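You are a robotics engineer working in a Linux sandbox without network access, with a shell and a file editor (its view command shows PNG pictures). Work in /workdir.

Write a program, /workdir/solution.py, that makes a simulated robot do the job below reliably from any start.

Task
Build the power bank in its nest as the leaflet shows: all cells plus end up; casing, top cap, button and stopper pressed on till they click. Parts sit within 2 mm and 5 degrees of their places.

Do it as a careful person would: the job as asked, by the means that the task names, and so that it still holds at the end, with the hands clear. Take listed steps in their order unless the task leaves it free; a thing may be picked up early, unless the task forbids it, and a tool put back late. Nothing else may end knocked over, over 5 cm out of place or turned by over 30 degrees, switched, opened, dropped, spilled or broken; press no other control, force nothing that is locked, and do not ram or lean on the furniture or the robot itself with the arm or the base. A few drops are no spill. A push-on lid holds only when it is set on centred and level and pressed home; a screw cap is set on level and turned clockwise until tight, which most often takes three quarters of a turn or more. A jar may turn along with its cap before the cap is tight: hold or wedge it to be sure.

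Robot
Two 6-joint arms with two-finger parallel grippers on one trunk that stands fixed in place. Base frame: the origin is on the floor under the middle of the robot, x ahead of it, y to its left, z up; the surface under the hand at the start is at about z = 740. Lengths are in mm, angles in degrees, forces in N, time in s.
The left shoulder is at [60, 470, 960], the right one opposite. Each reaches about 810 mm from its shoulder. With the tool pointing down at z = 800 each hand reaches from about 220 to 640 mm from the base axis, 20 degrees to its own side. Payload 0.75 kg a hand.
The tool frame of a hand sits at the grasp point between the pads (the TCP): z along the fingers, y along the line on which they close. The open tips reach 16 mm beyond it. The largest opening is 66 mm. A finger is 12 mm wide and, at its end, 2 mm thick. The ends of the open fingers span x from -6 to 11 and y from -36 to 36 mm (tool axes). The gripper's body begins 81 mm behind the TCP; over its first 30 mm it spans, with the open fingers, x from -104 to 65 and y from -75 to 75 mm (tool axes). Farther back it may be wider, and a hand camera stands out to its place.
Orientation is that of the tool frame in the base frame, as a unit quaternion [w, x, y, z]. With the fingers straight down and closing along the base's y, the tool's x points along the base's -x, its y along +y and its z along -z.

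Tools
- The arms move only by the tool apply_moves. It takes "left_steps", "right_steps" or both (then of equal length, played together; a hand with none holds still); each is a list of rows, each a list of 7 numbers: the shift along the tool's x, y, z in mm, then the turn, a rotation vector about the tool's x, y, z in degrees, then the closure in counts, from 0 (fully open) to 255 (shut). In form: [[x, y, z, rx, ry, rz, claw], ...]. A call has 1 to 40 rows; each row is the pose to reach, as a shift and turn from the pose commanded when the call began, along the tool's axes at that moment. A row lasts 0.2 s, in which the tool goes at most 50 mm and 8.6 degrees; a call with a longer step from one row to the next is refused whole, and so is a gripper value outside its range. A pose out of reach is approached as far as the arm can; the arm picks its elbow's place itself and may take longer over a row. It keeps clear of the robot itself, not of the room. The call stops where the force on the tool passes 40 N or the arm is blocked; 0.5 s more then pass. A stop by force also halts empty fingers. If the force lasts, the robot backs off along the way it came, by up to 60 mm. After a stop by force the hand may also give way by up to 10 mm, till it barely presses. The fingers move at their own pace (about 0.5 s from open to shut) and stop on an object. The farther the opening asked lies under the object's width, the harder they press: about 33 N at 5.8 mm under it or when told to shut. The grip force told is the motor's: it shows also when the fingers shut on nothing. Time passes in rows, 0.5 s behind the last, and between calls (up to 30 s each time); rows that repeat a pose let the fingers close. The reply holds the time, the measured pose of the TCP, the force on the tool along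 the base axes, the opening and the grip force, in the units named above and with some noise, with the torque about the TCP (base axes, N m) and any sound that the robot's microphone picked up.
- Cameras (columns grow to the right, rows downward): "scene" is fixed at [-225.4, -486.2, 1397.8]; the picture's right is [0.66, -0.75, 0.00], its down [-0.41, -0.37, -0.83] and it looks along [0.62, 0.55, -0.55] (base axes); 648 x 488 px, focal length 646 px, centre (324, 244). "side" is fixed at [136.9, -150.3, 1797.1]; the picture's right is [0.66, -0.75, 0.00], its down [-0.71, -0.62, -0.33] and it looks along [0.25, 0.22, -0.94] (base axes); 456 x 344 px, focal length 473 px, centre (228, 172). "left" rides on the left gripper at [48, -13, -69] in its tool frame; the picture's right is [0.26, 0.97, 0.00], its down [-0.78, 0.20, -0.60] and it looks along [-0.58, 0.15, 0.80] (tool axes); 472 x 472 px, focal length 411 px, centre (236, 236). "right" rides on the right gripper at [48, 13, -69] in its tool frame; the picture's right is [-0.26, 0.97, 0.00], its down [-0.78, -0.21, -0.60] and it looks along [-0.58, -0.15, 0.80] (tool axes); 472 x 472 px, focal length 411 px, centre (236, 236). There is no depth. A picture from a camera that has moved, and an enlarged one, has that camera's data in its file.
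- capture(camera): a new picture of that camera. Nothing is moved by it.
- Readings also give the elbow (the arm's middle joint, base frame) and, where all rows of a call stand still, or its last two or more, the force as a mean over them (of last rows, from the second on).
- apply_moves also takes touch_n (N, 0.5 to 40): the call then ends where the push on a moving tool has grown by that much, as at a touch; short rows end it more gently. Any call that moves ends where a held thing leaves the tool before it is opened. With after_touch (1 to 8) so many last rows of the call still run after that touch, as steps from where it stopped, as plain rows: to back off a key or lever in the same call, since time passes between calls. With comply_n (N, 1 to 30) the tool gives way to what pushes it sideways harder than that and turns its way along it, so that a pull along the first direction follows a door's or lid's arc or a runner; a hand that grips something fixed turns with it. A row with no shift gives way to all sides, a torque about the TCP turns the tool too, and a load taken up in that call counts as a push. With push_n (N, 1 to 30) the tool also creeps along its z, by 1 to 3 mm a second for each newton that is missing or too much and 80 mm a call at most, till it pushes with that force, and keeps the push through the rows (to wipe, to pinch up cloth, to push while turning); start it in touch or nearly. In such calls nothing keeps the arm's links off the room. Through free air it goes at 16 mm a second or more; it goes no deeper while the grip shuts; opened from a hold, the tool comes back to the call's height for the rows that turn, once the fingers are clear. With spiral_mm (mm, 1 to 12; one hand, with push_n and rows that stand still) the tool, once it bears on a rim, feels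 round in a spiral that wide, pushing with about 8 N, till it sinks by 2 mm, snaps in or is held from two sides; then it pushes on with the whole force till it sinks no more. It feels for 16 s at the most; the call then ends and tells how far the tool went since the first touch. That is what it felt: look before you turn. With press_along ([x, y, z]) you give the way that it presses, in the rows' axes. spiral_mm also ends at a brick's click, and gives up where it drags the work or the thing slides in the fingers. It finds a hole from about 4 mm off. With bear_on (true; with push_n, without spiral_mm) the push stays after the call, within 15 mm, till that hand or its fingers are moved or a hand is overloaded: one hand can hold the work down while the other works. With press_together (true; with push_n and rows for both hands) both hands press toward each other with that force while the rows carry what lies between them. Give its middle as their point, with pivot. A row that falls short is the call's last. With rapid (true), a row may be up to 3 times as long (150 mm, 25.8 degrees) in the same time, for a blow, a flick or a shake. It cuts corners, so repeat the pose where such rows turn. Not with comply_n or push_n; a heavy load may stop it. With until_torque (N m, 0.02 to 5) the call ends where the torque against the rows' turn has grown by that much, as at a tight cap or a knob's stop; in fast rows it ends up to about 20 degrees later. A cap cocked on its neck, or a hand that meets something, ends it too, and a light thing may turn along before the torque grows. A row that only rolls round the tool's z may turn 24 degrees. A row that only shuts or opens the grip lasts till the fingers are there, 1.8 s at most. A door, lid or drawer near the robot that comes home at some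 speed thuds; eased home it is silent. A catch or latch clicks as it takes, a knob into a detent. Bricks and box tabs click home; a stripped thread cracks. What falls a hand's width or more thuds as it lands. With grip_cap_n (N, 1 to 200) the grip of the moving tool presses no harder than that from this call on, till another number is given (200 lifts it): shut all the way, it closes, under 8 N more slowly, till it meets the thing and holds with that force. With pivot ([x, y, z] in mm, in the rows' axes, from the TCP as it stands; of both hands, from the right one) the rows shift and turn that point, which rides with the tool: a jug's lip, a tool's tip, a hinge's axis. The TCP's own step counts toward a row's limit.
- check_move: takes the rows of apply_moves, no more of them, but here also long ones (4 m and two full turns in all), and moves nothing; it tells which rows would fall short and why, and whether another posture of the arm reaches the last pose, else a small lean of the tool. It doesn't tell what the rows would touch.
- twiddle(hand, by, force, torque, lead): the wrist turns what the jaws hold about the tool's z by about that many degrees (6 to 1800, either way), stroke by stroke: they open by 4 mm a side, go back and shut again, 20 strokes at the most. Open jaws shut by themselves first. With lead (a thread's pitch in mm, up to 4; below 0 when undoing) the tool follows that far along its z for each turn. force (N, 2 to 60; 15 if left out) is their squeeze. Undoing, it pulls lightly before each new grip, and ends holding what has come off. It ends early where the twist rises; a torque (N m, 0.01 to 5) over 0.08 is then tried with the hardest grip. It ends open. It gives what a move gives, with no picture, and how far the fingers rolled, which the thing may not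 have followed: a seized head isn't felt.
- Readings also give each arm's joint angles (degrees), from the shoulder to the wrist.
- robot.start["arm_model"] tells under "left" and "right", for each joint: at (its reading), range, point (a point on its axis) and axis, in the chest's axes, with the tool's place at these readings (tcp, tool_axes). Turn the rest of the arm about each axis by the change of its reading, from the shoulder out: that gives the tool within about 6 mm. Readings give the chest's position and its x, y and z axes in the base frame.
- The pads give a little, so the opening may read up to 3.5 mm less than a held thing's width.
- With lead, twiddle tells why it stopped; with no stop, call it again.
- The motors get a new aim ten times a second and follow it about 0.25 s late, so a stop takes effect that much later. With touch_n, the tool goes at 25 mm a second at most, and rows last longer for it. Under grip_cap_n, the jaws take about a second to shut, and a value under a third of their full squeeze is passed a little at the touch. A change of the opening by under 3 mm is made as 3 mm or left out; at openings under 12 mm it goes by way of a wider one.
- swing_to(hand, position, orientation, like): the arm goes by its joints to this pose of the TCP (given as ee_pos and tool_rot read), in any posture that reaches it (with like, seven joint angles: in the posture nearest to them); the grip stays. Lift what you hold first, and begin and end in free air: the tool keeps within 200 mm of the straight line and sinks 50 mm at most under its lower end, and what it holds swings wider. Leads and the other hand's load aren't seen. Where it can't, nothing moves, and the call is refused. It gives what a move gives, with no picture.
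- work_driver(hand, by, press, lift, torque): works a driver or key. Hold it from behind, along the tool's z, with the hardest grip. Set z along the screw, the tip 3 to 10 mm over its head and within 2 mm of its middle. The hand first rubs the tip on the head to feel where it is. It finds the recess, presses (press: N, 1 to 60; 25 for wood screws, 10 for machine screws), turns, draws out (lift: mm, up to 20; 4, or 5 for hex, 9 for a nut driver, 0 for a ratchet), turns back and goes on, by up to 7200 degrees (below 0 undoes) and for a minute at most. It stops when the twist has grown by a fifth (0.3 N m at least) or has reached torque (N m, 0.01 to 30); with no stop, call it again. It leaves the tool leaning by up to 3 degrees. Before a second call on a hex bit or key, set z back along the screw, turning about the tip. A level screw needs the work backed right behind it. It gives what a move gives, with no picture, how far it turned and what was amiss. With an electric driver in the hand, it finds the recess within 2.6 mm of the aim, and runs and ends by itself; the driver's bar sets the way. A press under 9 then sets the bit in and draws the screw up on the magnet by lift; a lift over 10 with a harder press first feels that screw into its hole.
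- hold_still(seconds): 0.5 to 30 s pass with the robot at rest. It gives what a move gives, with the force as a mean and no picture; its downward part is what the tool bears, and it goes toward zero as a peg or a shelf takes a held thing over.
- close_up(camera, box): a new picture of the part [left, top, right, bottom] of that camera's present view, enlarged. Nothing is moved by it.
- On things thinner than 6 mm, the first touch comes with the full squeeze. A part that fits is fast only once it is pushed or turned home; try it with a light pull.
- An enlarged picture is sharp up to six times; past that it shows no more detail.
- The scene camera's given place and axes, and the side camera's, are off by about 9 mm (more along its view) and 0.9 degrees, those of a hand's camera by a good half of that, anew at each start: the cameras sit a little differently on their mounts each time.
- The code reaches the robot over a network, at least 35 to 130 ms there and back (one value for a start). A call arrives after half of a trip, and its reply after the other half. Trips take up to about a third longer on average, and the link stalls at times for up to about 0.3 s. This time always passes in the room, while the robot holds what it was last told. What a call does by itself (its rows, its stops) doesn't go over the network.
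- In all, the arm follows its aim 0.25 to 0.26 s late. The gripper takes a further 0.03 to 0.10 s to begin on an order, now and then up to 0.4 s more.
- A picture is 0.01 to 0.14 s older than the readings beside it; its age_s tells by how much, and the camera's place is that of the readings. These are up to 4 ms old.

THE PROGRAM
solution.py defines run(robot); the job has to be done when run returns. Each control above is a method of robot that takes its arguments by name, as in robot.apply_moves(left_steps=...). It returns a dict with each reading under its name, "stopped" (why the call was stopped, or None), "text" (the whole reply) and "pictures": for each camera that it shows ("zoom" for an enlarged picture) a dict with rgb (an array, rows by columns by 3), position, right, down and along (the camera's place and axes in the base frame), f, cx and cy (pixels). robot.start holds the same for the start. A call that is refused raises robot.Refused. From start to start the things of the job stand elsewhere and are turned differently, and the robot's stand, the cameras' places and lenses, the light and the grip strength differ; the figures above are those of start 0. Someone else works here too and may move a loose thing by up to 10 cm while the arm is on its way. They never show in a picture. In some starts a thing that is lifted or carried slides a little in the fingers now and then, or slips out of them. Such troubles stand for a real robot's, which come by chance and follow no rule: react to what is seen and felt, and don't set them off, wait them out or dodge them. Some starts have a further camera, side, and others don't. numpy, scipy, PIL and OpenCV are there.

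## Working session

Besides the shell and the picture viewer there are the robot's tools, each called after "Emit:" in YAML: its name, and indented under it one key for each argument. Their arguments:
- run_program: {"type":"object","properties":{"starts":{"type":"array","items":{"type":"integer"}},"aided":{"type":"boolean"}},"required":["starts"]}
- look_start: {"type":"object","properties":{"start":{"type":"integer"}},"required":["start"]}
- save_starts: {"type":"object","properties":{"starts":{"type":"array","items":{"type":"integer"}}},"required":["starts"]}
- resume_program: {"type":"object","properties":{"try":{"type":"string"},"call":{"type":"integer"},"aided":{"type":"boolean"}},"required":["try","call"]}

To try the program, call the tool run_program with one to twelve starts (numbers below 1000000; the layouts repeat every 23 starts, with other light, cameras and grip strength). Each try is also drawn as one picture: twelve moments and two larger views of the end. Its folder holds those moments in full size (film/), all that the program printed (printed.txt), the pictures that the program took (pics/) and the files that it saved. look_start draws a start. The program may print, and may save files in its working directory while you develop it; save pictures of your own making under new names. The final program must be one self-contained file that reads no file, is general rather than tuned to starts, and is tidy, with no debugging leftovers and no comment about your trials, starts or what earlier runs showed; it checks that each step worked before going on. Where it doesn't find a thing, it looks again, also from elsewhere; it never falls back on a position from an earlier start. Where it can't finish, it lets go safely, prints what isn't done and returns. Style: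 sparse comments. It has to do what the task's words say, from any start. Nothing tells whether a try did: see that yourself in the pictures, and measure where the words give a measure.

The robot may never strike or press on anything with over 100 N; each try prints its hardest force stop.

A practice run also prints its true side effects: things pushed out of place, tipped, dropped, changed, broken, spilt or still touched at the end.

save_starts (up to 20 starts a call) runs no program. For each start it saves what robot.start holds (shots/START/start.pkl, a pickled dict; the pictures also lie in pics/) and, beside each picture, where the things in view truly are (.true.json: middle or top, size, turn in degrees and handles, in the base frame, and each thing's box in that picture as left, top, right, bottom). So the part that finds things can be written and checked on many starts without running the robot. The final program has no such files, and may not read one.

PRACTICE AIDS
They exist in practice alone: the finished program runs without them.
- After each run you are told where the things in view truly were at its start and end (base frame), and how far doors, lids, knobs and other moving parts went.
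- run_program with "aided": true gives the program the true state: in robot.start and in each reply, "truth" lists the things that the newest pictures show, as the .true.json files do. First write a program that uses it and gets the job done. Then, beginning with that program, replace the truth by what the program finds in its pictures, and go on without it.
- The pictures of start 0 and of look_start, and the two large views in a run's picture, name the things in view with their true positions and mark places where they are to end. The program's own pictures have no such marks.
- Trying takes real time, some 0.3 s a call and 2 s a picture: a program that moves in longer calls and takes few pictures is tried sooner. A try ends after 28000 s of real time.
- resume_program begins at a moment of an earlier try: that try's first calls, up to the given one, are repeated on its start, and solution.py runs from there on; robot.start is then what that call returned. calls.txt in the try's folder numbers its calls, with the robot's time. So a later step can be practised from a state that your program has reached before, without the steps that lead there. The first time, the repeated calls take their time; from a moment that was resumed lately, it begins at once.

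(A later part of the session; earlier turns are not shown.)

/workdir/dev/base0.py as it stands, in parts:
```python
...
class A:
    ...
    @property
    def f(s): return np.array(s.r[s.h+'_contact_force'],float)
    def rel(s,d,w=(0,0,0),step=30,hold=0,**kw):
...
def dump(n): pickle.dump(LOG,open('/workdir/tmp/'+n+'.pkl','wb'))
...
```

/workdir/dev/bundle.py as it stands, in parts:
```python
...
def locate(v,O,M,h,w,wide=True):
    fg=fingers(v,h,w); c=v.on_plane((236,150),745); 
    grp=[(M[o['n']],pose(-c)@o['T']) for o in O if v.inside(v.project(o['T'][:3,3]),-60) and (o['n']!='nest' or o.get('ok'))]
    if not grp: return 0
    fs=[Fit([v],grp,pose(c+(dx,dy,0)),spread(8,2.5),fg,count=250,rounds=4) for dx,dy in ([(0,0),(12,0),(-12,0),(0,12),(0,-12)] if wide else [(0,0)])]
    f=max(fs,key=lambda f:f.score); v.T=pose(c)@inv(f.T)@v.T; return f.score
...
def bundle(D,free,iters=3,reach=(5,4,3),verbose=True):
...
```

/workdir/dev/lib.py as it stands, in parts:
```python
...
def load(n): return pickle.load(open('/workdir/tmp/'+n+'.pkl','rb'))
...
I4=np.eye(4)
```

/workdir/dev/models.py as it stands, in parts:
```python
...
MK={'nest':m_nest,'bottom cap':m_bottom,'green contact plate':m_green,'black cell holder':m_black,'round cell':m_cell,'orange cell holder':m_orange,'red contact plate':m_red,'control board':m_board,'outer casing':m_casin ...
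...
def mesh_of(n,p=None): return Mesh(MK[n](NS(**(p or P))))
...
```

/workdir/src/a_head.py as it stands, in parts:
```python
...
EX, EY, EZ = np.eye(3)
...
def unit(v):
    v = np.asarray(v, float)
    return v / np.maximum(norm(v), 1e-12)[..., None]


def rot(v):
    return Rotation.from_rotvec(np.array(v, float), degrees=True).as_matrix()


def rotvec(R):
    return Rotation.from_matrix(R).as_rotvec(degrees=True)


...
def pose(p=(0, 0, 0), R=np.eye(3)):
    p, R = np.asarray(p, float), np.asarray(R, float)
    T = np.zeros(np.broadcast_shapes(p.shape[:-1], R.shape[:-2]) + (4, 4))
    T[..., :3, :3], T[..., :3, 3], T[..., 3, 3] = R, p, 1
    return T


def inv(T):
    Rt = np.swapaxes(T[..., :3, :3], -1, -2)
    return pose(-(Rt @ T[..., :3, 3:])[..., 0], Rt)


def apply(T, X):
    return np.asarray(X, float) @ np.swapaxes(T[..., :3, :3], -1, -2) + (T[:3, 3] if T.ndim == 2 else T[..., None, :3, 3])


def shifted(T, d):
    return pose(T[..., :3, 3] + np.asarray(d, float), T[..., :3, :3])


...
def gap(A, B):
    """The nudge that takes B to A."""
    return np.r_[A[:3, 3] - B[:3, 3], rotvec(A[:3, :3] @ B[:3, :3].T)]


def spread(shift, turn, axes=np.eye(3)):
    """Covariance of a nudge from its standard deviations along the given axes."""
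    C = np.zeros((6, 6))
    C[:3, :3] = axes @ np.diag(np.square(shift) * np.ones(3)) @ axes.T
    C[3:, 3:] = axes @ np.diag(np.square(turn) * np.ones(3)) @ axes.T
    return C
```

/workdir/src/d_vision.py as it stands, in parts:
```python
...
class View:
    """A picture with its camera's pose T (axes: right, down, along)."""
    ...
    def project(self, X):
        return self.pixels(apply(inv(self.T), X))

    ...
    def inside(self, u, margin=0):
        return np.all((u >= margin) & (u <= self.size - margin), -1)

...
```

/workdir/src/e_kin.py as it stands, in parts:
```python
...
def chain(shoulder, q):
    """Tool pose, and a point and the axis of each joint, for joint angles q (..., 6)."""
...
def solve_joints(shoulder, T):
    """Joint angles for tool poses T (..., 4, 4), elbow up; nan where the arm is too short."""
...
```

View /workdir/tmp/m1.png

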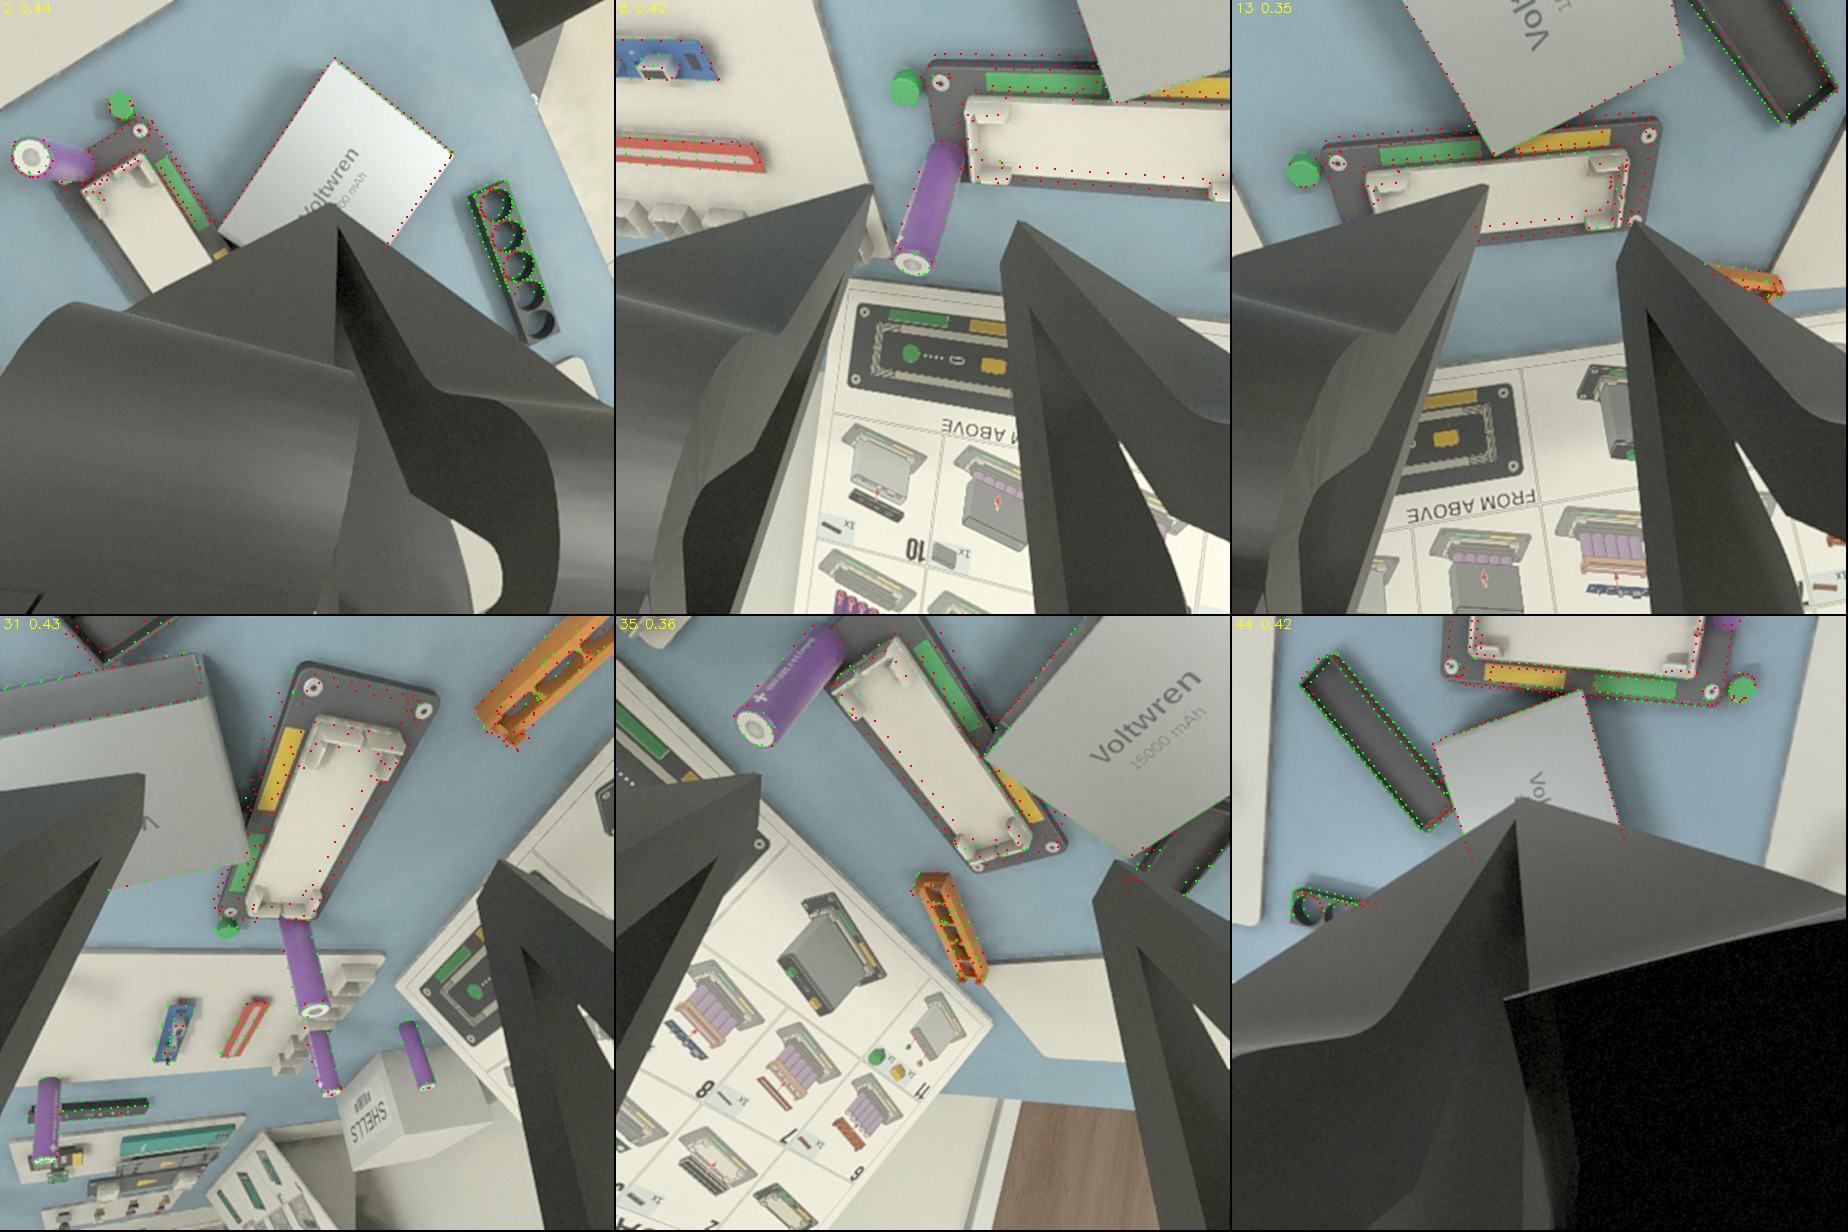

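```bash
cd /workdir; export OMP_NUM_THREADS=1 OPENBLAS_NUM_THREADS=1; cat > dev/t6.py <<'E'
import sys; A=sys.argv[1:]; sys.argv=['x','no']
exec(open('/workdir/dev/bundle.py').read())
D=pickle.load(open('tmp/bundle.pkl','rb')); M={n:mesh_of(n) for n in MK}
for O,S in D:
    vs=[]
    for s in S:
        v=View(s['e']['pic']); v.T=s['T']; u=v.project(O[-1]['T'][:3,3])
        if s['sc']>.33 and v.inside(u,20) and u[1]<230: vs.append(v)
    fs=[Fit(vs,[(M['nest'],I4)],shifted(O[-1]['T'],(dx,dy,0)),spread((5,5,.05),(.05,.05,3))) for dx in(-6,0,6) for dy in(-6,0,6)]
    f=max(fs,key=lambda f:f.score); print(len(vs),f.score,f.T[:3,3],rotvec(f.T[:3,:3])); O[-1]['T']=f.T; O[-1]['T0']=pose((*f.T[:2,3],750),rot((0,0,rotvec(f.T[:3,:3])[2])))
    for s in S:
        v=View(s['e']['pic']); v.T=s['Tr'].copy(); sc=locate(v,O,M,s['h'],s['w']); s['T'],s['sc']=v.T,sc
    print(np.array([s['sc'] for s in S]))
bundle(D,[],iters=2)
pickle.dump(D,open('tmp/bundle1.pkl','wb'))
free=[k for k in P if k[0] in 'nbgkcordstup' and k not in ('nP','cD','cH','sH','bH','kH','gH','rH','tH','uH','pH','oT','dK1','dK2','dK3')]
for i in range(3): bundle(D,free,iters=3)
pickle.dump(D,open('tmp/bundle2.pkl','wb')); json.dump(P,open('tmp/P2.json','w'))
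E
time timeout 560 python3 dev/t6.py
```

```text
21 0.20725667919490934 [489.03  75.   749.9 ] [  0.05  -0.07 -90.31]
[0.34 0.72 0.42 0.32 0.38 0.39 0.34 0.42 0.34 0.41 0.53 0.37 0.44 0.38 0.29 0.47 0.42 0.56 0.47 0.46 0.33 0.35 0.39 0.67 0.58 0.47 0.34 0.44 0.51 0.4  0.44 0.42 0.35 0.33 0.45 0.34 0.47 0.46 0.45
 0.86 0.66 0.66 0.46 0.54 0.38 0.38 0.42 0.4  0.49 0.45 0.51 0.65 0.42 0.63 0.43 0.55 0.44 0.43 0.4  0.47 0.44 0.51 0.49 0.44 0.41 0.37 0.53 0.44 0.44 0.37 0.5  0.54 0.51 0.51 0.28 0.4  0.5  0.38
 0.44 0.48 0.57 0.47 0.6  0.4 ]
3 0.2846497155754621 [438.84 128.09 750.08] [  0.     0.04 -90.18]
[0.42 0.41 0.47 0.66 0.46 0.54 0.33 0.38 0.46 0.33 0.43 0.56 0.26 0.34 0.43 0.55 0.43 0.42 0.48 0.38 0.38 0.69 0.88 0.58]
0 {'round': np.float64(0.52), 'red c': np.float64(0.64), 'contr': np.float64(0.45), 'power': np.float64(0.45), 'nest': np.float64(0.44), 'green': np.float64(0.72), 'black': np.float64(0.63), 'outer': np.float64(0.33), 'botto': np.float64(0.63), 'orang': np.float64(0.35), 'dust ': np.float64(0.66), 'top c': np.float64(0.68)}
1 {'round': np.float64(0.45), 'red c': np.float64(0.53), 'contr': np.float64(0.35), 'power': np.float64(0.39), 'nest': np.float64(0.35), 'green': np.float64(0.65), 'black': np.float64(0.54), 'outer': np.float64(0.28), 'botto': np.float64(0.53), 'orang': np.float64(0.33), 'dust ': np.float64(0.57), 'top c': np.float64(0.6)}

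topology kW
topology kP
topology oW
topology oP
0 {'round': np.float64(0.55), 'red c': np.float64(0.66), 'contr': np.float64(0.46), 'power': np.float64(0.48), 'nest': np.float64(0.45), 'green': np.float64(0.74), 'black': np.float64(0.64), 'outer': np.float64(0.36), 'botto': np.float64(0.66), 'orang': np.float64(0.47), 'dust ': np.float64(0.68), 'top c': np.float64(0.7)}
1 {'round': np.float64(0.58), 'red c': np.float64(0.76), 'contr': np.float64(0.57), 'power': np.float64(0.51), 'nest': np.float64(0.5), 'green': np.float64(0.74), 'black': np.float64(0.69), 'outer': np.float64(0.37), 'botto': np.float64(0.68), 'orang': np.float64(0.54), 'dust ': np.float64(0.71), 'top c': np.float64(0.71)}
2 {'round': np.float64(0.53), 'red c': np.float64(0.7), 'contr': np.float64(0.52), 'power': np.float64(0.44), 'nest': np.float64(0.46), 'green': np.float64(0.67), 'black': np.float64(0.6), 'outer': np.float64(0.3), 'botto': np.float64(0.57), 'orang': np.float64(0.47), 'dust ': np.float64(0.62), 'top c': np.float64(0.62)}
nL=154.12 nW=63.29 nPL=117.51 nPW=38.62 nSx=70.49 nSy=24.89 nSd=6.96 nTx=29.79 nTy=25.78 nTl=43.81 nTw=8.24 nH=8.87 nSh=0.76 bL=109.90 bW=28.68 bF=3.52 bRL=106.65 bRW=24.99 bIL=104.46 bIW=23.16 bFl=3.95 gL=103.36 gW=21.65 gD=12.87 gP=20.46 gT=0.61 kL=103.42 kD=20.05 kC=-0.06 cR=14.94 cN=7.89? cC=1.43 oL=103.18 oH=8.64 oR=10.26 oIW=11.61 oIL=96.83? oD=19.69 oPl=7.44 oPw=7.30 oPt=1.15 rL=99.36 rW=17.96 rSl=90.08 rSw=5.28 dL=99.62 dW=18.30 dH=1.21 dA=-27.98 dAl=13.79 dAw=6.36 dAh=9.47 dC=-1.84 dCl=8.63 dCw=3.58 dCh=7.71 dQ=12.94 dQl=10.01 dQh=5.00 dS=31.96 dSl=6.05 dSh=3.77 sL=109.94? sW=28.47 sT=1.03 sR=2.10? tL=110.49 tW=29.02 tF=4.65 tRL=106.87? tRW=25.03 tA=-27.98 tAl=11.92 tAw=4.58 tB=32.01 tBl=5.96 tC=-2.00 tCl=10.81 tCw=5.09 tD=8.99 tDp=4.01 tDd=2.04 tO=1.39 uD=12.72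 uS=5.97? uZ=4.83 uT=3.42? uC=1.46? pL=17.06 pW=10.07 pZ=5.05? pSl=12.25? pSw=4.36? pC=1.55? pT=1.59? pR=2.99?
topology kW
topology kP
topology oW
topology oP
0 {'round': np.float64(0.64), 'red c': np.float64(0.77), 'contr': np.float64(0.6), 'power': np.float64(0.53), 'nest': np.float64(0.62), 'green': np.float64(0.74), 'black': np.float64(0.69), 'outer': np.float64(0.38), 'botto': np.float64(0.69), 'orang': np.float64(0.56), 'dust ': np.float64(0.71), 'top c': np.float64(0.72)}
1 {'round': np.float64(0.65), 'red c': np.float64(0.77), 'contr': np.float64(0.6), 'power': np.float64(0.54), 'nest': np.float64(0.65), 'green': np.float64(0.74), 'black': np.float64(0.69), 'outer': np.float64(0.37), 'botto': np.float64(0.68), 'orang': np.float64(0.55), 'dust ': np.float64(0.72), 'top c': np.float64(0.71)}
2 {'round': np.float64(0.58), 'red c': np.float64(0.7), 'contr': np.float64(0.52), 'power': np.float64(0.46), 'nest': np.float64(0.54), 'green': np.float64(0.67), 'black': np.float64(0.6), 'outer': np.float64(0.29), 'botto': np.float64(0.55), 'orang': np.float64(0.47), 'dust ': np.float64(0.63), 'top c': np.float64(0.63)}
nL=155.50 nW=63.51 nPL=117.54 nPW=38.84 nSx=70.96 nSy=24.98 nSd=7.12 nTx=30.01 nTy=25.90 nTl=44.29 nTw=8.25 nH=8.66 nWl=16.91 nSh=0.70 bL=110.01 bW=28.60 bF=3.53 bRL=106.73 bRW=24.79 bIL=104.52 bIW=23.46 bFl=3.80 gL=103.43 gW=21.65 gD=12.88 gP=20.48 gT=0.62 kL=103.41 kD=20.05 kC=-0.06 cR=14.95 cN=7.88? cC=1.49 oL=103.16 oH=8.77 oR=10.24 oIW=11.58 oIL=96.88? oD=19.62 oPl=7.49 oPw=7.28 oPt=1.09 rL=99.35 rW=17.96 rSl=90.06 rSw=5.27 dL=99.61 dW=18.28 dH=1.25 dA=-27.98 dAl=13.77 dAw=6.35 dAh=9.48 dC=-1.99 dCl=8.77 dCw=3.81 dCh=8.97 dQ=12.93 dQl=10.01 dQh=4.95 dS=31.94 dSl=6.05 dSh=3.75 sL=109.89? sW=28.40 sT=1.07 sR=1.96? tL=110.52 tW=28.97 tF=4.75 tRL=106.91? tRW=24.97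 tA=-28.00 tAl=11.90 tAw=4.58 tB=32.08 tBl=5.95 tC=-2.01 tCl=10.83 tCw=5.11 tD=9.03 tDp=4.02 tDd=2.04 tO=1.40 uD=12.75 uS=5.83? uZ=4.84 uT=3.20? uC=1.38? pL=17.07 pW=10.07 pZ=5.15? pSl=11.79? pSw=4.35? pC=1.21? pT=1.78? pR=2.98?
topology kW
topology kP
topology oW
topology oP
0 {'round': np.float64(0.65), 'red c': np.float64(0.77), 'contr': np.float64(0.61), 'power': np.float64(0.54), 'nest': np.float64(0.65), 'green': np.float64(0.74), 'black': np.float64(0.7), 'outer': np.float64(0.38), 'botto': np.float64(0.66), 'orang': np.float64(0.56), 'dust ': np.float64(0.72), 'top c': np.float64(0.72)}
1 {'round': np.float64(0.65), 'red c': np.float64(0.77), 'contr': np.float64(0.61), 'power': np.float64(0.54), 'nest': np.float64(0.65), 'green': np.float64(0.74), 'black': np.float64(0.69), 'outer': np.float64(0.37), 'botto': np.float64(0.65), 'orang': np.float64(0.55), 'dust ': np.float64(0.72), 'top c': np.float64(0.72)}
2 {'round': np.float64(0.58), 'red c': np.float64(0.7), 'contr': np.float64(0.53), 'power': np.float64(0.46), 'nest': np.float64(0.54), 'green': np.float64(0.67), 'black': np.float64(0.6), 'outer': np.float64(0.29), 'botto': np.float64(0.53), 'orang': np.float64(0.48), 'dust ': np.float64(0.64), 'top c': np.float64(0.63)}
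nL=155.54 nW=63.51 nPL=117.42 nPW=38.83 nSx=70.98 nSy=25.00 nSd=7.11 nTx=30.02 nTy=25.90 nTl=44.30 nTw=8.26 nH=8.70 nWl=17.11 nSh=0.69 bL=110.13 bW=28.45 bF=3.68 bRL=106.81 bRW=24.41 bIL=104.74 bIW=24.14 bFl=3.51 gL=103.45 gW=21.66 gD=12.88 gP=20.48 gT=0.63 kL=103.37 kD=20.05 kC=-0.06 cR=14.95 cN=7.88? cC=1.49 oL=103.17 oH=8.85 oR=10.25 oIW=11.58 oIL=96.94? oD=19.57 oPl=7.52 oPw=7.19 oPt=1.12 rL=99.35 rW=17.96 rSl=90.06 rSw=5.27 dL=99.61 dW=18.28 dH=1.26 dA=-27.98 dAl=13.76 dAw=6.35 dAh=9.47 dC=-2.01 dCl=8.98 dCw=3.84 dCh=9.34 dQ=12.94 dQl=10.00 dQh=4.95 dS=31.95 dSl=6.05 dSh=3.74 sL=110.00 sW=28.39 sT=1.08 sR=1.99? tL=110.52 tW=28.96 tF=4.79 tRL=106.90? tRW=24.94 tA=-28.01 tAl=11.91 tAw=4.58 tB=32.08 tBl=5.95 tC=-2.00 tCl=10.83 tCw=5.11 tD=9.02 tDp=4.02 tDd=2.04 tO=1.40 uD=12.77 uS=5.73? uZ=4.84 uT=3.18? uC=1.34? pL=17.09 pW=10.07 pZ=5.22? pSl=11.74? pSw=4.22? pC=1.24? pT=1.84? pR=3.01?
real	1m16.803s
user	1m16.485s
sys	0m0.294s
```

```bash
cd /workdir; export OMP_NUM_THREADS=1 OPENBLAS_NUM_THREADS=1; cat > dev/t7.py <<'E'
import sys; A=sys.argv[1:]; sys.argv=['x','no']
exec(open('/workdir/dev/bundle.py').read())
from scipy.optimize import least_squares
D=pickle.load(open('tmp/bundle2.pkl','rb')); O,S=D[0]
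LOG,MOV=pickle.load(open('/workdir/runs/008_start22/log.pkl','rb'))
SH={'left':np.array([60,470,960.]),'right':np.array([60,-470,960.])}
def grav(sh,q):
    T,p,ax=chain(sh,q); ms=[(.8,(p[1]+p[2])/2,1),(.7,(p[2]+p[3])/2,2),(1.0,apply(T,(-5,0,-115)),5)]
    return np.array([sum(m*9.81e-3*np.cross(c-p[j],-EZ)@ax[j] for m,c,k in ms if k>=j) for j in range(6)])
for h in SH:
    rows=[]
    for s in S:
        if s['h']!=h or s.get('q',0)<.45: continue
        m=MOV[s['e']['mov']]; q=solve_joints(SH[h],m['M']); qc=solve_joints(SH[h],m['C'])
        pm=MOV[s['e']['mov']-1]; d=np.clip((q-solve_joints(SH[h],pm['M']))/.5,-1,1) if pm['h']==h else np.sign(qc-q)
        Cv=np.linalg.inv(s['H']+np.eye(6)*1e-3)+spread(.3,.07)
        rows.append(dict(q=q,T=s['T'],Mo=inv(m['M'])@s['Tr'],W=np.linalg.cholesky(np.linalg.inv(Cv)).T,g=grav(SH[h],q),d=d,Cv=Cv,M=m['M']))
    print(h,len(rows)); print(np.mean([r['Mo'] for r in rows],0), np.std([r['Mo'][:3,3] for r in rows],0))
    Mo=rows[0]['Mo']
    def model(x,r):
        q=r['q']+x['dq']+x['sag']*r['g']+x['bl']*r['d']+x['gain']*(r['q']-[0,0,60,0,80,0])/100
        T,p,ax=chain(SH[h],q); T=shifted(T,x['len'][0]*unit(p[2]-p[1])+x['len'][1]*unit(p[3]-p[2]))
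        return shifted(pose((0,0,0),rot(x['base'][3:]))@shifted(T,-SH[h]),SH[h]+x['base'][:3])@pose(x['tool'][:3],rot(x['tool'][3:]))@r['Mo']
    SZ=dict(dq=6,sag=6,bl=6,gain=6,len=2,base=6,tool=6)
    for use in (['tool'],['tool','dq'],['tool','dq','sag'],['tool','dq','bl'],['tool','dq','sag','bl'],['tool','dq','sag','bl','base'],['tool','dq','sag','bl','len'],['tool','dq','sag','bl','gain'],list(SZ)):
        def un(v):
            x={k:np.zeros(n) for k,n in SZ.items()}; i=0
            for k in use: x[k]=v[i:i+SZ[k]]; i+=SZ[k]
            return x
        f=lambda v:np.r_[np.concatenate([r['W']@gap(r['T'],model(un(v),r)) for r in rows]),v/5]
        o=least_squares(f,np.zeros(sum(SZ[k] for k in use)),loss='soft_l1'); x=un(o.x)
        E=np.array([gap(r['T'],model(x,r)) for r in rows])
        print(use,'cost %.0f'%o.cost,'med',np.median(np.abs(E),0)); print('   ',{k:x[k] for k in use})
    print('expected',np.median([np.sqrt(np.diag(r['Cv'])) for r in rows],0)*.67)
E
time timeout 560 python3 dev/t7.py
```

```text
left 32
[[  0.26  -0.78  -0.58  47.79]
 [  0.97   0.2    0.15 -12.79]
 [ -0.    -0.6    0.8  -69.92]
 [  0.     0.     0.     1.  ]] [0.52 0.53 0.37]
['tool'] cost 1930 med [3.84 4.6  3.87 1.61 1.47 0.44]
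    {'tool': array([-0.03, -4.69, -1.19, -0.93, -2.87,  2.  ])}
['tool', 'dq'] cost 146 med [0.9  0.99 0.9  0.14 0.28 0.09]
    {'tool': array([ 0.74, -2.74, -2.81, -0.05, -0.96, -0.51]), 'dq': array([-1.49,  0.4 , -0.57,  3.86, -0.02, -0.5 ])}
['tool', 'dq', 'sag'] cost 137 med [0.86 0.8  0.88 0.14 0.27 0.07]
    {'tool': array([ 0.78, -2.63, -3.61, -0.06, -0.96, -0.5 ]), 'dq': array([-1.47,  0.66,  0.23,  3.85, -0.01, -0.5 ]), 'sag': array([-0.  , -0.01, -0.24, -0.17,  0.01,  0.67])}
['tool', 'dq', 'bl'] cost 140 med [0.92 0.87 0.76 0.16 0.28 0.08]
    {'tool': array([ 0.81, -2.66, -2.87, -0.05, -0.96, -0.51]), 'dq': array([-1.48,  0.44, -0.62,  3.86,  0.01, -0.5 ]), 'bl': array([-0.02, -0.02,  0.03, -0.01, -0.01, -0.02])}
['tool', 'dq', 'sag', 'bl'] cost 133 med [0.86 0.82 0.93 0.15 0.27 0.08]
    {'tool': array([ 0.83, -2.62, -3.37, -0.05, -0.96, -0.5 ]), 'dq': array([-1.47,  0.55,  0.31,  3.85,  0.02, -0.5 ]), 'sag': array([-0.  , -0.  , -0.26, -0.16,  0.06,  0.3 ]), 'bl': array([-0.02, -0.02,  0.  , -0.01, -0.  , -0.01])}
['tool', 'dq', 'sag', 'bl', 'base'] cost 83 med [0.75 0.73 0.63 0.09 0.22 0.07]
    {'tool': array([ 1.08, -2.39, -2.63,  0.02, -1.  , -0.33]), 'dq': array([-0.56,  0.12, -0.58,  3.9 , -0.06, -0.32]), 'sag': array([-0.  , -0.  ,  0.01, -0.03,  0.14, -0.6 ]), 'bl': array([-0.01, -0.02, -0.  ,  0.01, -0.  , -0.01]), 'base': array([-2.42, -2.74,  0.93,  0.25,  0.25, -0.55])}
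['tool', 'dq', 'sag', 'bl', 'len'] cost 121 med [0.84 0.76 0.9  0.14 0.27 0.07]
    {'tool': array([ 0.99, -2.5 , -2.25, -0.05, -0.99, -0.5 ]), 'dq': array([-1.47,  0.96, -0.43,  3.85, -0.06, -0.5 ]), 'sag': array([ 0.  , -0.05, -0.05,  0.05,  0.06,  0.25]), 'bl': array([-0.02, -0.02, -0.01, -0.01,  0.01, -0.01]), 'len': array([ 1.98, -1.15])}
['tool', 'dq', 'sag', 'bl', 'gain'] cost 115 med [0.8  0.87 0.82 0.17 0.23 0.08]
    {'tool': array([ 0.87, -2.53, -4.15,  0.  , -0.93, -0.51]), 'dq': array([-1.71, -0.41,  0.59,  3.92, -0.01, -0.51]), 'sag': array([-0.  ,  0.19, -0.35, -0.23, -0.04, -2.42]), 'bl': array([-0.01, -0.02, -0.01, -0.01, -0.  , -0.01]), 'gain': array([-0.43, -1.66,  0.2 , -0.2 ,  0.24,  0.06])}
['dq', 'sag', 'bl', 'gain', 'len', 'base', 'tool'] cost 75 med [0.84 0.93 0.65 0.11 0.22 0.06]
    {'dq': array([-0.63,  0.16, -0.59,  3.9 , -0.12, -0.33]), 'sag': array([-0.  ,  0.07, -0.08, -0.26,  0.18, -2.33]), 'bl': array([-0.01, -0.02, -0.  ,  0.02, -0.01, -0.01]), 'gain': array([-0.24, -0.93,  0.14, -0.33,  0.11,  0.04]), 'len': array([-0.19, -1.16]), 'base': array([-2.38, -2.45,  2.09,  0.3 ,  0.27, -0.63]), 'tool': array([ 1.12, -2.42, -2.89,  0.  , -1.  , -0.34])}
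expected [0.43 0.51 0.41 0.1  0.11 0.07]
right 36
[[ -0.26  -0.78  -0.58  47.67]
 [  0.97  -0.21  -0.15  12.62]
 [ -0.    -0.6    0.8  -68.98]
 [  0.     0.     0.     1.  ]] [0.32 0.37 0.2 ]
['tool'] cost 1080 med [2.43 3.   1.69 0.56 1.03 0.3 ]
    {'tool': array([-9.74, -2.28,  9.9 ,  0.61,  0.93, -1.55])}
['tool', 'dq'] cost 272 med [1.16 0.9  0.91 0.11 0.23 0.04]
    {'tool': array([-8.25, -1.12,  9.37, -0.35,  0.52, -0.28]), 'dq': array([ 0.73, -0.25,  0.71, -1.07, -1.61, -0.21])}
['tool', 'dq', 'sag'] cost 226 med [0.68 0.87 0.72 0.17 0.24 0.04]
    {'tool': array([-8.53, -1.22, 10.07, -0.38,  0.54, -0.28]), 'dq': array([ 0.74, -1.03,  1.19, -1.08, -1.61, -0.2 ]), 'sag': array([ 0.  ,  0.08, -0.1 ,  0.39, -0.19, -1.02])}
['tool', 'dq', 'bl'] cost 253 med [0.72 0.82 0.7  0.12 0.23 0.06]
    {'tool': array([-8.41, -0.95,  9.22, -0.36,  0.52, -0.28]), 'dq': array([ 0.72, -0.31,  0.79, -1.06, -1.68, -0.21]), 'bl': array([ 0.02,  0.04, -0.07, -0.02,  0.03, -0.  ])}
['tool', 'dq', 'sag', 'bl'] cost 223 med [0.79 0.85 0.64 0.18 0.25 0.06]
    {'tool': array([-8.51, -1.18, 10.08, -0.4 ,  0.54, -0.28]), 'dq': array([ 0.73, -1.04,  1.24, -1.08, -1.63, -0.2 ]), 'sag': array([ 0.  ,  0.08, -0.11,  0.4 , -0.15, -0.95]), 'bl': array([ 0.01, -0.02, -0.02, -0.02, -0.01, -0.  ])}
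['tool', 'dq', 'sag', 'bl', 'base'] cost 117 med [0.46 0.3  0.33 0.06 0.13 0.04]
    {'tool': array([-8.44, -1.58, 10.42, -0.42,  0.51, -0.53]), 'dq': array([ 0.17,  0.54,  0.09, -0.9 , -1.54, -0.42]), 'sag': array([ 0.  , -0.  , -0.03, -0.02,  0.17, -0.38]), 'bl': array([-0.01, -0.  , -0.03, -0.02,  0.  , -0.  ]), 'base': array([-5.29,  0.1 ,  0.42, -0.01, -0.49,  0.16])}
['tool', 'dq', 'sag', 'bl', 'len'] cost 205 med [0.67 0.69 0.65 0.14 0.17 0.07]
    {'tool': array([-8.3 , -1.34,  8.94, -0.4 ,  0.51, -0.27]), 'dq': array([ 0.76, -0.53,  1.25, -1.12, -1.56, -0.18]), 'sag': array([ 0.  ,  0.06, -0.22,  0.14, -0.19, -2.28]), 'bl': array([ 0.01, -0.02, -0.  , -0.01, -0.04,  0.  ]), 'len': array([-1.38, -1.14])}
['tool', 'dq', 'sag', 'bl', 'gain'] cost 215 med [0.58 0.82 0.61 0.16 0.21 0.06]
    {'tool': array([-8.53, -1.27, 10.29, -0.38,  0.52, -0.27]), 'dq': array([ 0.65, -1.05,  2.05, -1.08, -1.6 , -0.19]), 'sag': array([ 0.  ,  0.09, -0.3 ,  0.69,  0.24, -0.47]), 'bl': array([ 0.01, -0.02, -0.  , -0.02, -0.02, -0.01]), 'gain': array([ 0.23, -0.29, -0.32,  0.49,  0.19,  0.02])}
['dq', 'sag', 'bl', 'gain', 'len', 'base', 'tool'] cost 114 med [0.43 0.31 0.31 0.08 0.12 0.04]
    {'dq': array([ 0.18,  0.64,  0.62, -0.9 , -1.59, -0.42]), 'sag': array([-0.  , -0.03, -0.08,  0.23,  0.13, -0.68]), 'bl': array([-0.01, -0.  , -0.02, -0.03,  0.  , -0.01]), 'gain': array([-0.1 , -0.18, -0.51,  0.32, -0.19,  0.  ]), 'len': array([1.19, 0.86]), 'base': array([-5.95, -0.29, -0.45,  0.02, -0.5 ,  0.18]), 'tool': array([-8.43, -1.58, 10.49, -0.41,  0.51, -0.52])}
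expected [0.46 0.34 0.31 0.08 0.1  0.06]
real	0m42.848s
user	0m42.629s
sys	0m0.156s
```

```bash
cd /workdir; export OMP_NUM_THREADS=1 OPENBLAS_NUM_THREADS=1; cp tmp/P2.json dev/P2.json
cat > dev/t8.py <<'E'
exec(open('/workdir/dev/lib.py').read())
LOG,MOV=pickle.load(open('/workdir/runs/008_start22/log.pkl','rb'))
print(MOV[5]['r']); p=LOG[3]['pic']; print({k:v for k,v in p.items() if k!='rgb'})
SH={'left':np.array([60,470,960.]),'right':np.array([60,-470,960.])}
def grav(sh,q):
    T,p,ax=chain(sh,q); ms=[(.8,(p[1]+p[2])/2,1),(.7,(p[2]+p[3])/2,2),(1.0,apply(T,(-5,0,-115)),5)]
    return np.array([sum(m*9.81e-3*np.cross(c-p[j],-EZ)@ax[j] for m,c,k in ms if k>=j) for j in range(6)])
import matplotlib; matplotlib.use('Agg')
E
cat > dev/t8b.py <<'E'
exec(open('/workdir/dev/t8.py').read().replace("import matplotlib; matplotlib.use('Agg')",""))
for h in SH:
    R=[]; prev=None
    for m in MOV:
        if m['h']!=h: continue
        r=m['r']; j=np.array(r[h+'_joint angles'])[[0,1,3,4,5,6]]*([-1,1,1,-1,1,-1] if h=='left' else 1)
        q=solve_joints(SH[h],m['M']); qc=solve_joints(SH[h],m['C']); T,p,ax=chain(SH[h],q)
        F=np.array(r[h+'_contact_force']); Mo=np.array(r[h+'_ft_torque']); tau=np.cross(ax,T[:3,3]-p)@F/1000+ax@Mo
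        if prev is not None: R.append((q,qc-q,tau,grav(SH[h],q),q-prev,j-q))
        prev=q
    q,e,tau,g,dq,dj=map(np.array,zip(*R)); print(h,len(q),'joint reading - IK: mean',dj.mean(0),'std',dj.std(0))
    for k in range(6):
        A=np.c_[tau[:,k],g[:,k],np.ones(len(q))]; x=np.linalg.lstsq(A,e[:,k],rcond=None)[0]; r1=(e[:,k]-A@x).std()
        big=np.abs(dq[:,k])>2.5
        B=np.c_[np.sign(dq[:,k]),g[:,k],np.ones(len(q)),np.sign(dq[:,k])*np.abs(g[:,k])][big]; y=np.linalg.lstsq(B,e[big,k],rcond=None)[0]; z=np.linalg.lstsq(B,tau[big,k],rcond=None)[0]
        print(k,'e~tau,g,1',x,'res %.3f'%r1,'| e~dir,g,1,dir|g|',y,'res %.3f'%(e[big,k]-B@y).std(),'| tau~',z,'res %.3f'%(tau[big,k]-B@z).std(),'g range',g[:,k].min().round(1),g[:,k].max().round(1))
E
timeout 100 python3 dev/t8b.py; python3 -c "import matplotlib" 
```

```text
{'stopped': None, 'text': "time: 10.1\nleft_ee_pos: [429.6, 94.2, 978.7]\nleft_tool_rot: [-0.229, -0.392, 0.886, -0.095]\nleft_contact_force: [-8.2, 5.7, -2.2]\nleft_mean force: [-7.73, 4.78, -1.96]\nleft_ft_torque: [-0.02, -0.14, 0.04]\nleft_grip_width: 0.0\nleft_gripper_force: 24.1\nleft_joint angles: [35.1, 38.3, 0.0, 52.5, 28.4, 93.3, 83.5]\nleft_elbow: [250.1, 336.0, 1159.0]\nright_ee_pos: [376.1, -472.4, 1140.2]\nright_tool_rot: [0.038, 0.002, 0.999, 0.006]\nright_contact_force: [3.5, 1.1, 1.4]\nright_mean force: [3.53, 0.62, 1.79]\nright_ft_torque: [-0.03, -0.01, -0.02]\nright_grip_width: 66.0\nright_gripper_force: 0.0\nright_joint angles: [-0.8, -9.3, 0.0, 85.1, 0.7, 99.9, -0.5]\nright_elbow: [70.2, -469.8, 1265.8]\nleft joints allow a turn about the tool's z of: [250.0, -90.0]\nchest position: [0.0, -0.1, 959.9]\nchest axes: [[1.0, 0.0, 0.0], [0.0, 1.0, 0.0], [0.0, 0.0, 1.0]]", 'time': 10.1, 'left_ee_pos': [429.6, 94.2, 978.7], 'left_tool_rot':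 [-0.229, -0.392, 0.886, -0.095], 'left_contact_force': [-8.2, 5.7, -2.2], 'left_mean force': [-7.73, 4.78, -1.96], 'left_ft_torque': [-0.02, -0.14, 0.04], 'left_grip_width': 0.0, 'left_gripper_force': 24.1, 'left_joint angles': [35.1, 38.3, 0.0, 52.5, 28.4, 93.3, 83.5], 'left_elbow': [250.1, 336.0, 1159.0], 'right_ee_pos': [376.1, -472.4, 1140.2], 'right_tool_rot': [0.038, 0.002, 0.999, 0.006], 'right_contact_force': [3.5, 1.1, 1.4], 'right_mean force': [3.53, 0.62, 1.79], 'right_ft_torque': [-0.03, -0.01, -0.02], 'right_grip_width': 66.0, 'right_gripper_force': 0.0, 'right_joint angles': [-0.8, -9.3, 0.0, 85.1, 0.7, 99.9, -0.5], 'right_elbow': [70.2, -469.8, 1265.8], "left joints allow a turn about the tool's z of": [250.0, -90.0], 'chest position': [0.0, -0.1, 959.9], 'chest axes': [[1.0, 0.0, 0.0], [0.0, 1.0, 0.0], [0.0, 0.0, 1.0]]}
{'position': array([483.2,  34.4, 946.5]), 'right': array([-0.68, -0.71,  0.2 ]), 'down': array([-0.7 ,  0.7 ,  0.14]), 'along': array([-0.24, -0.04, -0.97]), 'f': 410.6, 'cx': 236.0, 'cy': 236.0, 'age_s': 0.036}
left 84 joint reading - IK: mean [ 0.    0.03 -0.07 -0.02  0.05  0.06] std [0.04 0.07 0.11 0.08 0.1  0.08]
0 e~tau,g,1 [-0.06  0.   -0.12] res 0.233 | e~dir,g,1,dir|g| [ 0.09  0.   -0.16  0.  ] res 0.232 | tau~ [-0.17  0.    0.09  0.  ] res 0.551 g range 0.0 0.0
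1 e~tau,g,1 [-0.12  0.19 -1.77] res 0.846 | e~dir,g,1,dir|g| [ 0.53 -0.1   0.37  0.06] res 0.211 | tau~ [-0.73  0.07 -0.25  0.13] res 0.537 g range 3.9 9.8
2 e~tau,g,1 [-0.15 -0.2   0.78] res 0.568 | e~dir,g,1,dir|g| [ 1.34  0.09 -0.36 -0.26] res 0.556 | tau~ [-1.36 -0.18  0.68 -0.16] res 0.544 g range 3.3 4.3
3 e~tau,g,1 [0.02 0.25 0.36] res 0.468 | e~dir,g,1,dir|g| [-0.14 -0.53  0.39  0.19] res 0.460 | tau~ [ 0.06 -0.52  0.01 -1.13] res 0.134 g range -0.3 0.4
4 e~tau,g,1 [-0.06 -0.34  0.03] res 0.393 | e~dir,g,1,dir|g| [ 0.36 -0.46 -0.01 -0.9 ] res 0.279 | tau~ [ 0.58  3.15 -0.02  1.21] res 1.312 g range -0.3 0.4
5 e~tau,g,1 [-2.31 -5.47 -0.25] res 0.418 | e~dir,g,1,dir|g| [ 0.06  2.21 -0.34 14.97] res 0.441 | tau~ [ 0.    0.56 -0.   -1.84] res 0.027 g range -0.0 0.0
right 84 joint reading - IK: mean [ 0. nan nan nan nan nan] std [0.04  nan  nan  nan  nan  nan]
 ** On entry to DLASCL parameter number  4 had an illegal value
 ** On entry to DLASCL parameter number  4 had an illegal valueTraceback (most recent call last):
  File "/workdir/dev/t8b.py", line 13, in <module>
    A=np.c_[tau[:,k],g[:,k],np.ones(len(q))]; x=np.linalg.lstsq(A,e[:,k],rcond=None)[0]; r1=(e[:,k]-A@x).std()
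                                                ~~~~~~~~~~~~~~~^^^^^^^^^^^^^^^^^^^^^
    x, resids, rank, s = _umath_linalg.lstsq(a, b, rcond,
                         ~~~~~~~~~~~~~~~~~~~^^^^^^^^^^^^^
                                             signature=signature)
                                             ^^^^^^^^^^^^^^^^^^^^
    raise LinAlgError("SVD did not converge in Linear Least Squares")
numpy.linalg.LinAlgError: SVD did not converge in Linear Least Squares
Traceback (most recent call last):
  File "<string>", line 1, in <module>
    import matplotlib
ModuleNotFoundError: No module named 'matplotlib'
```

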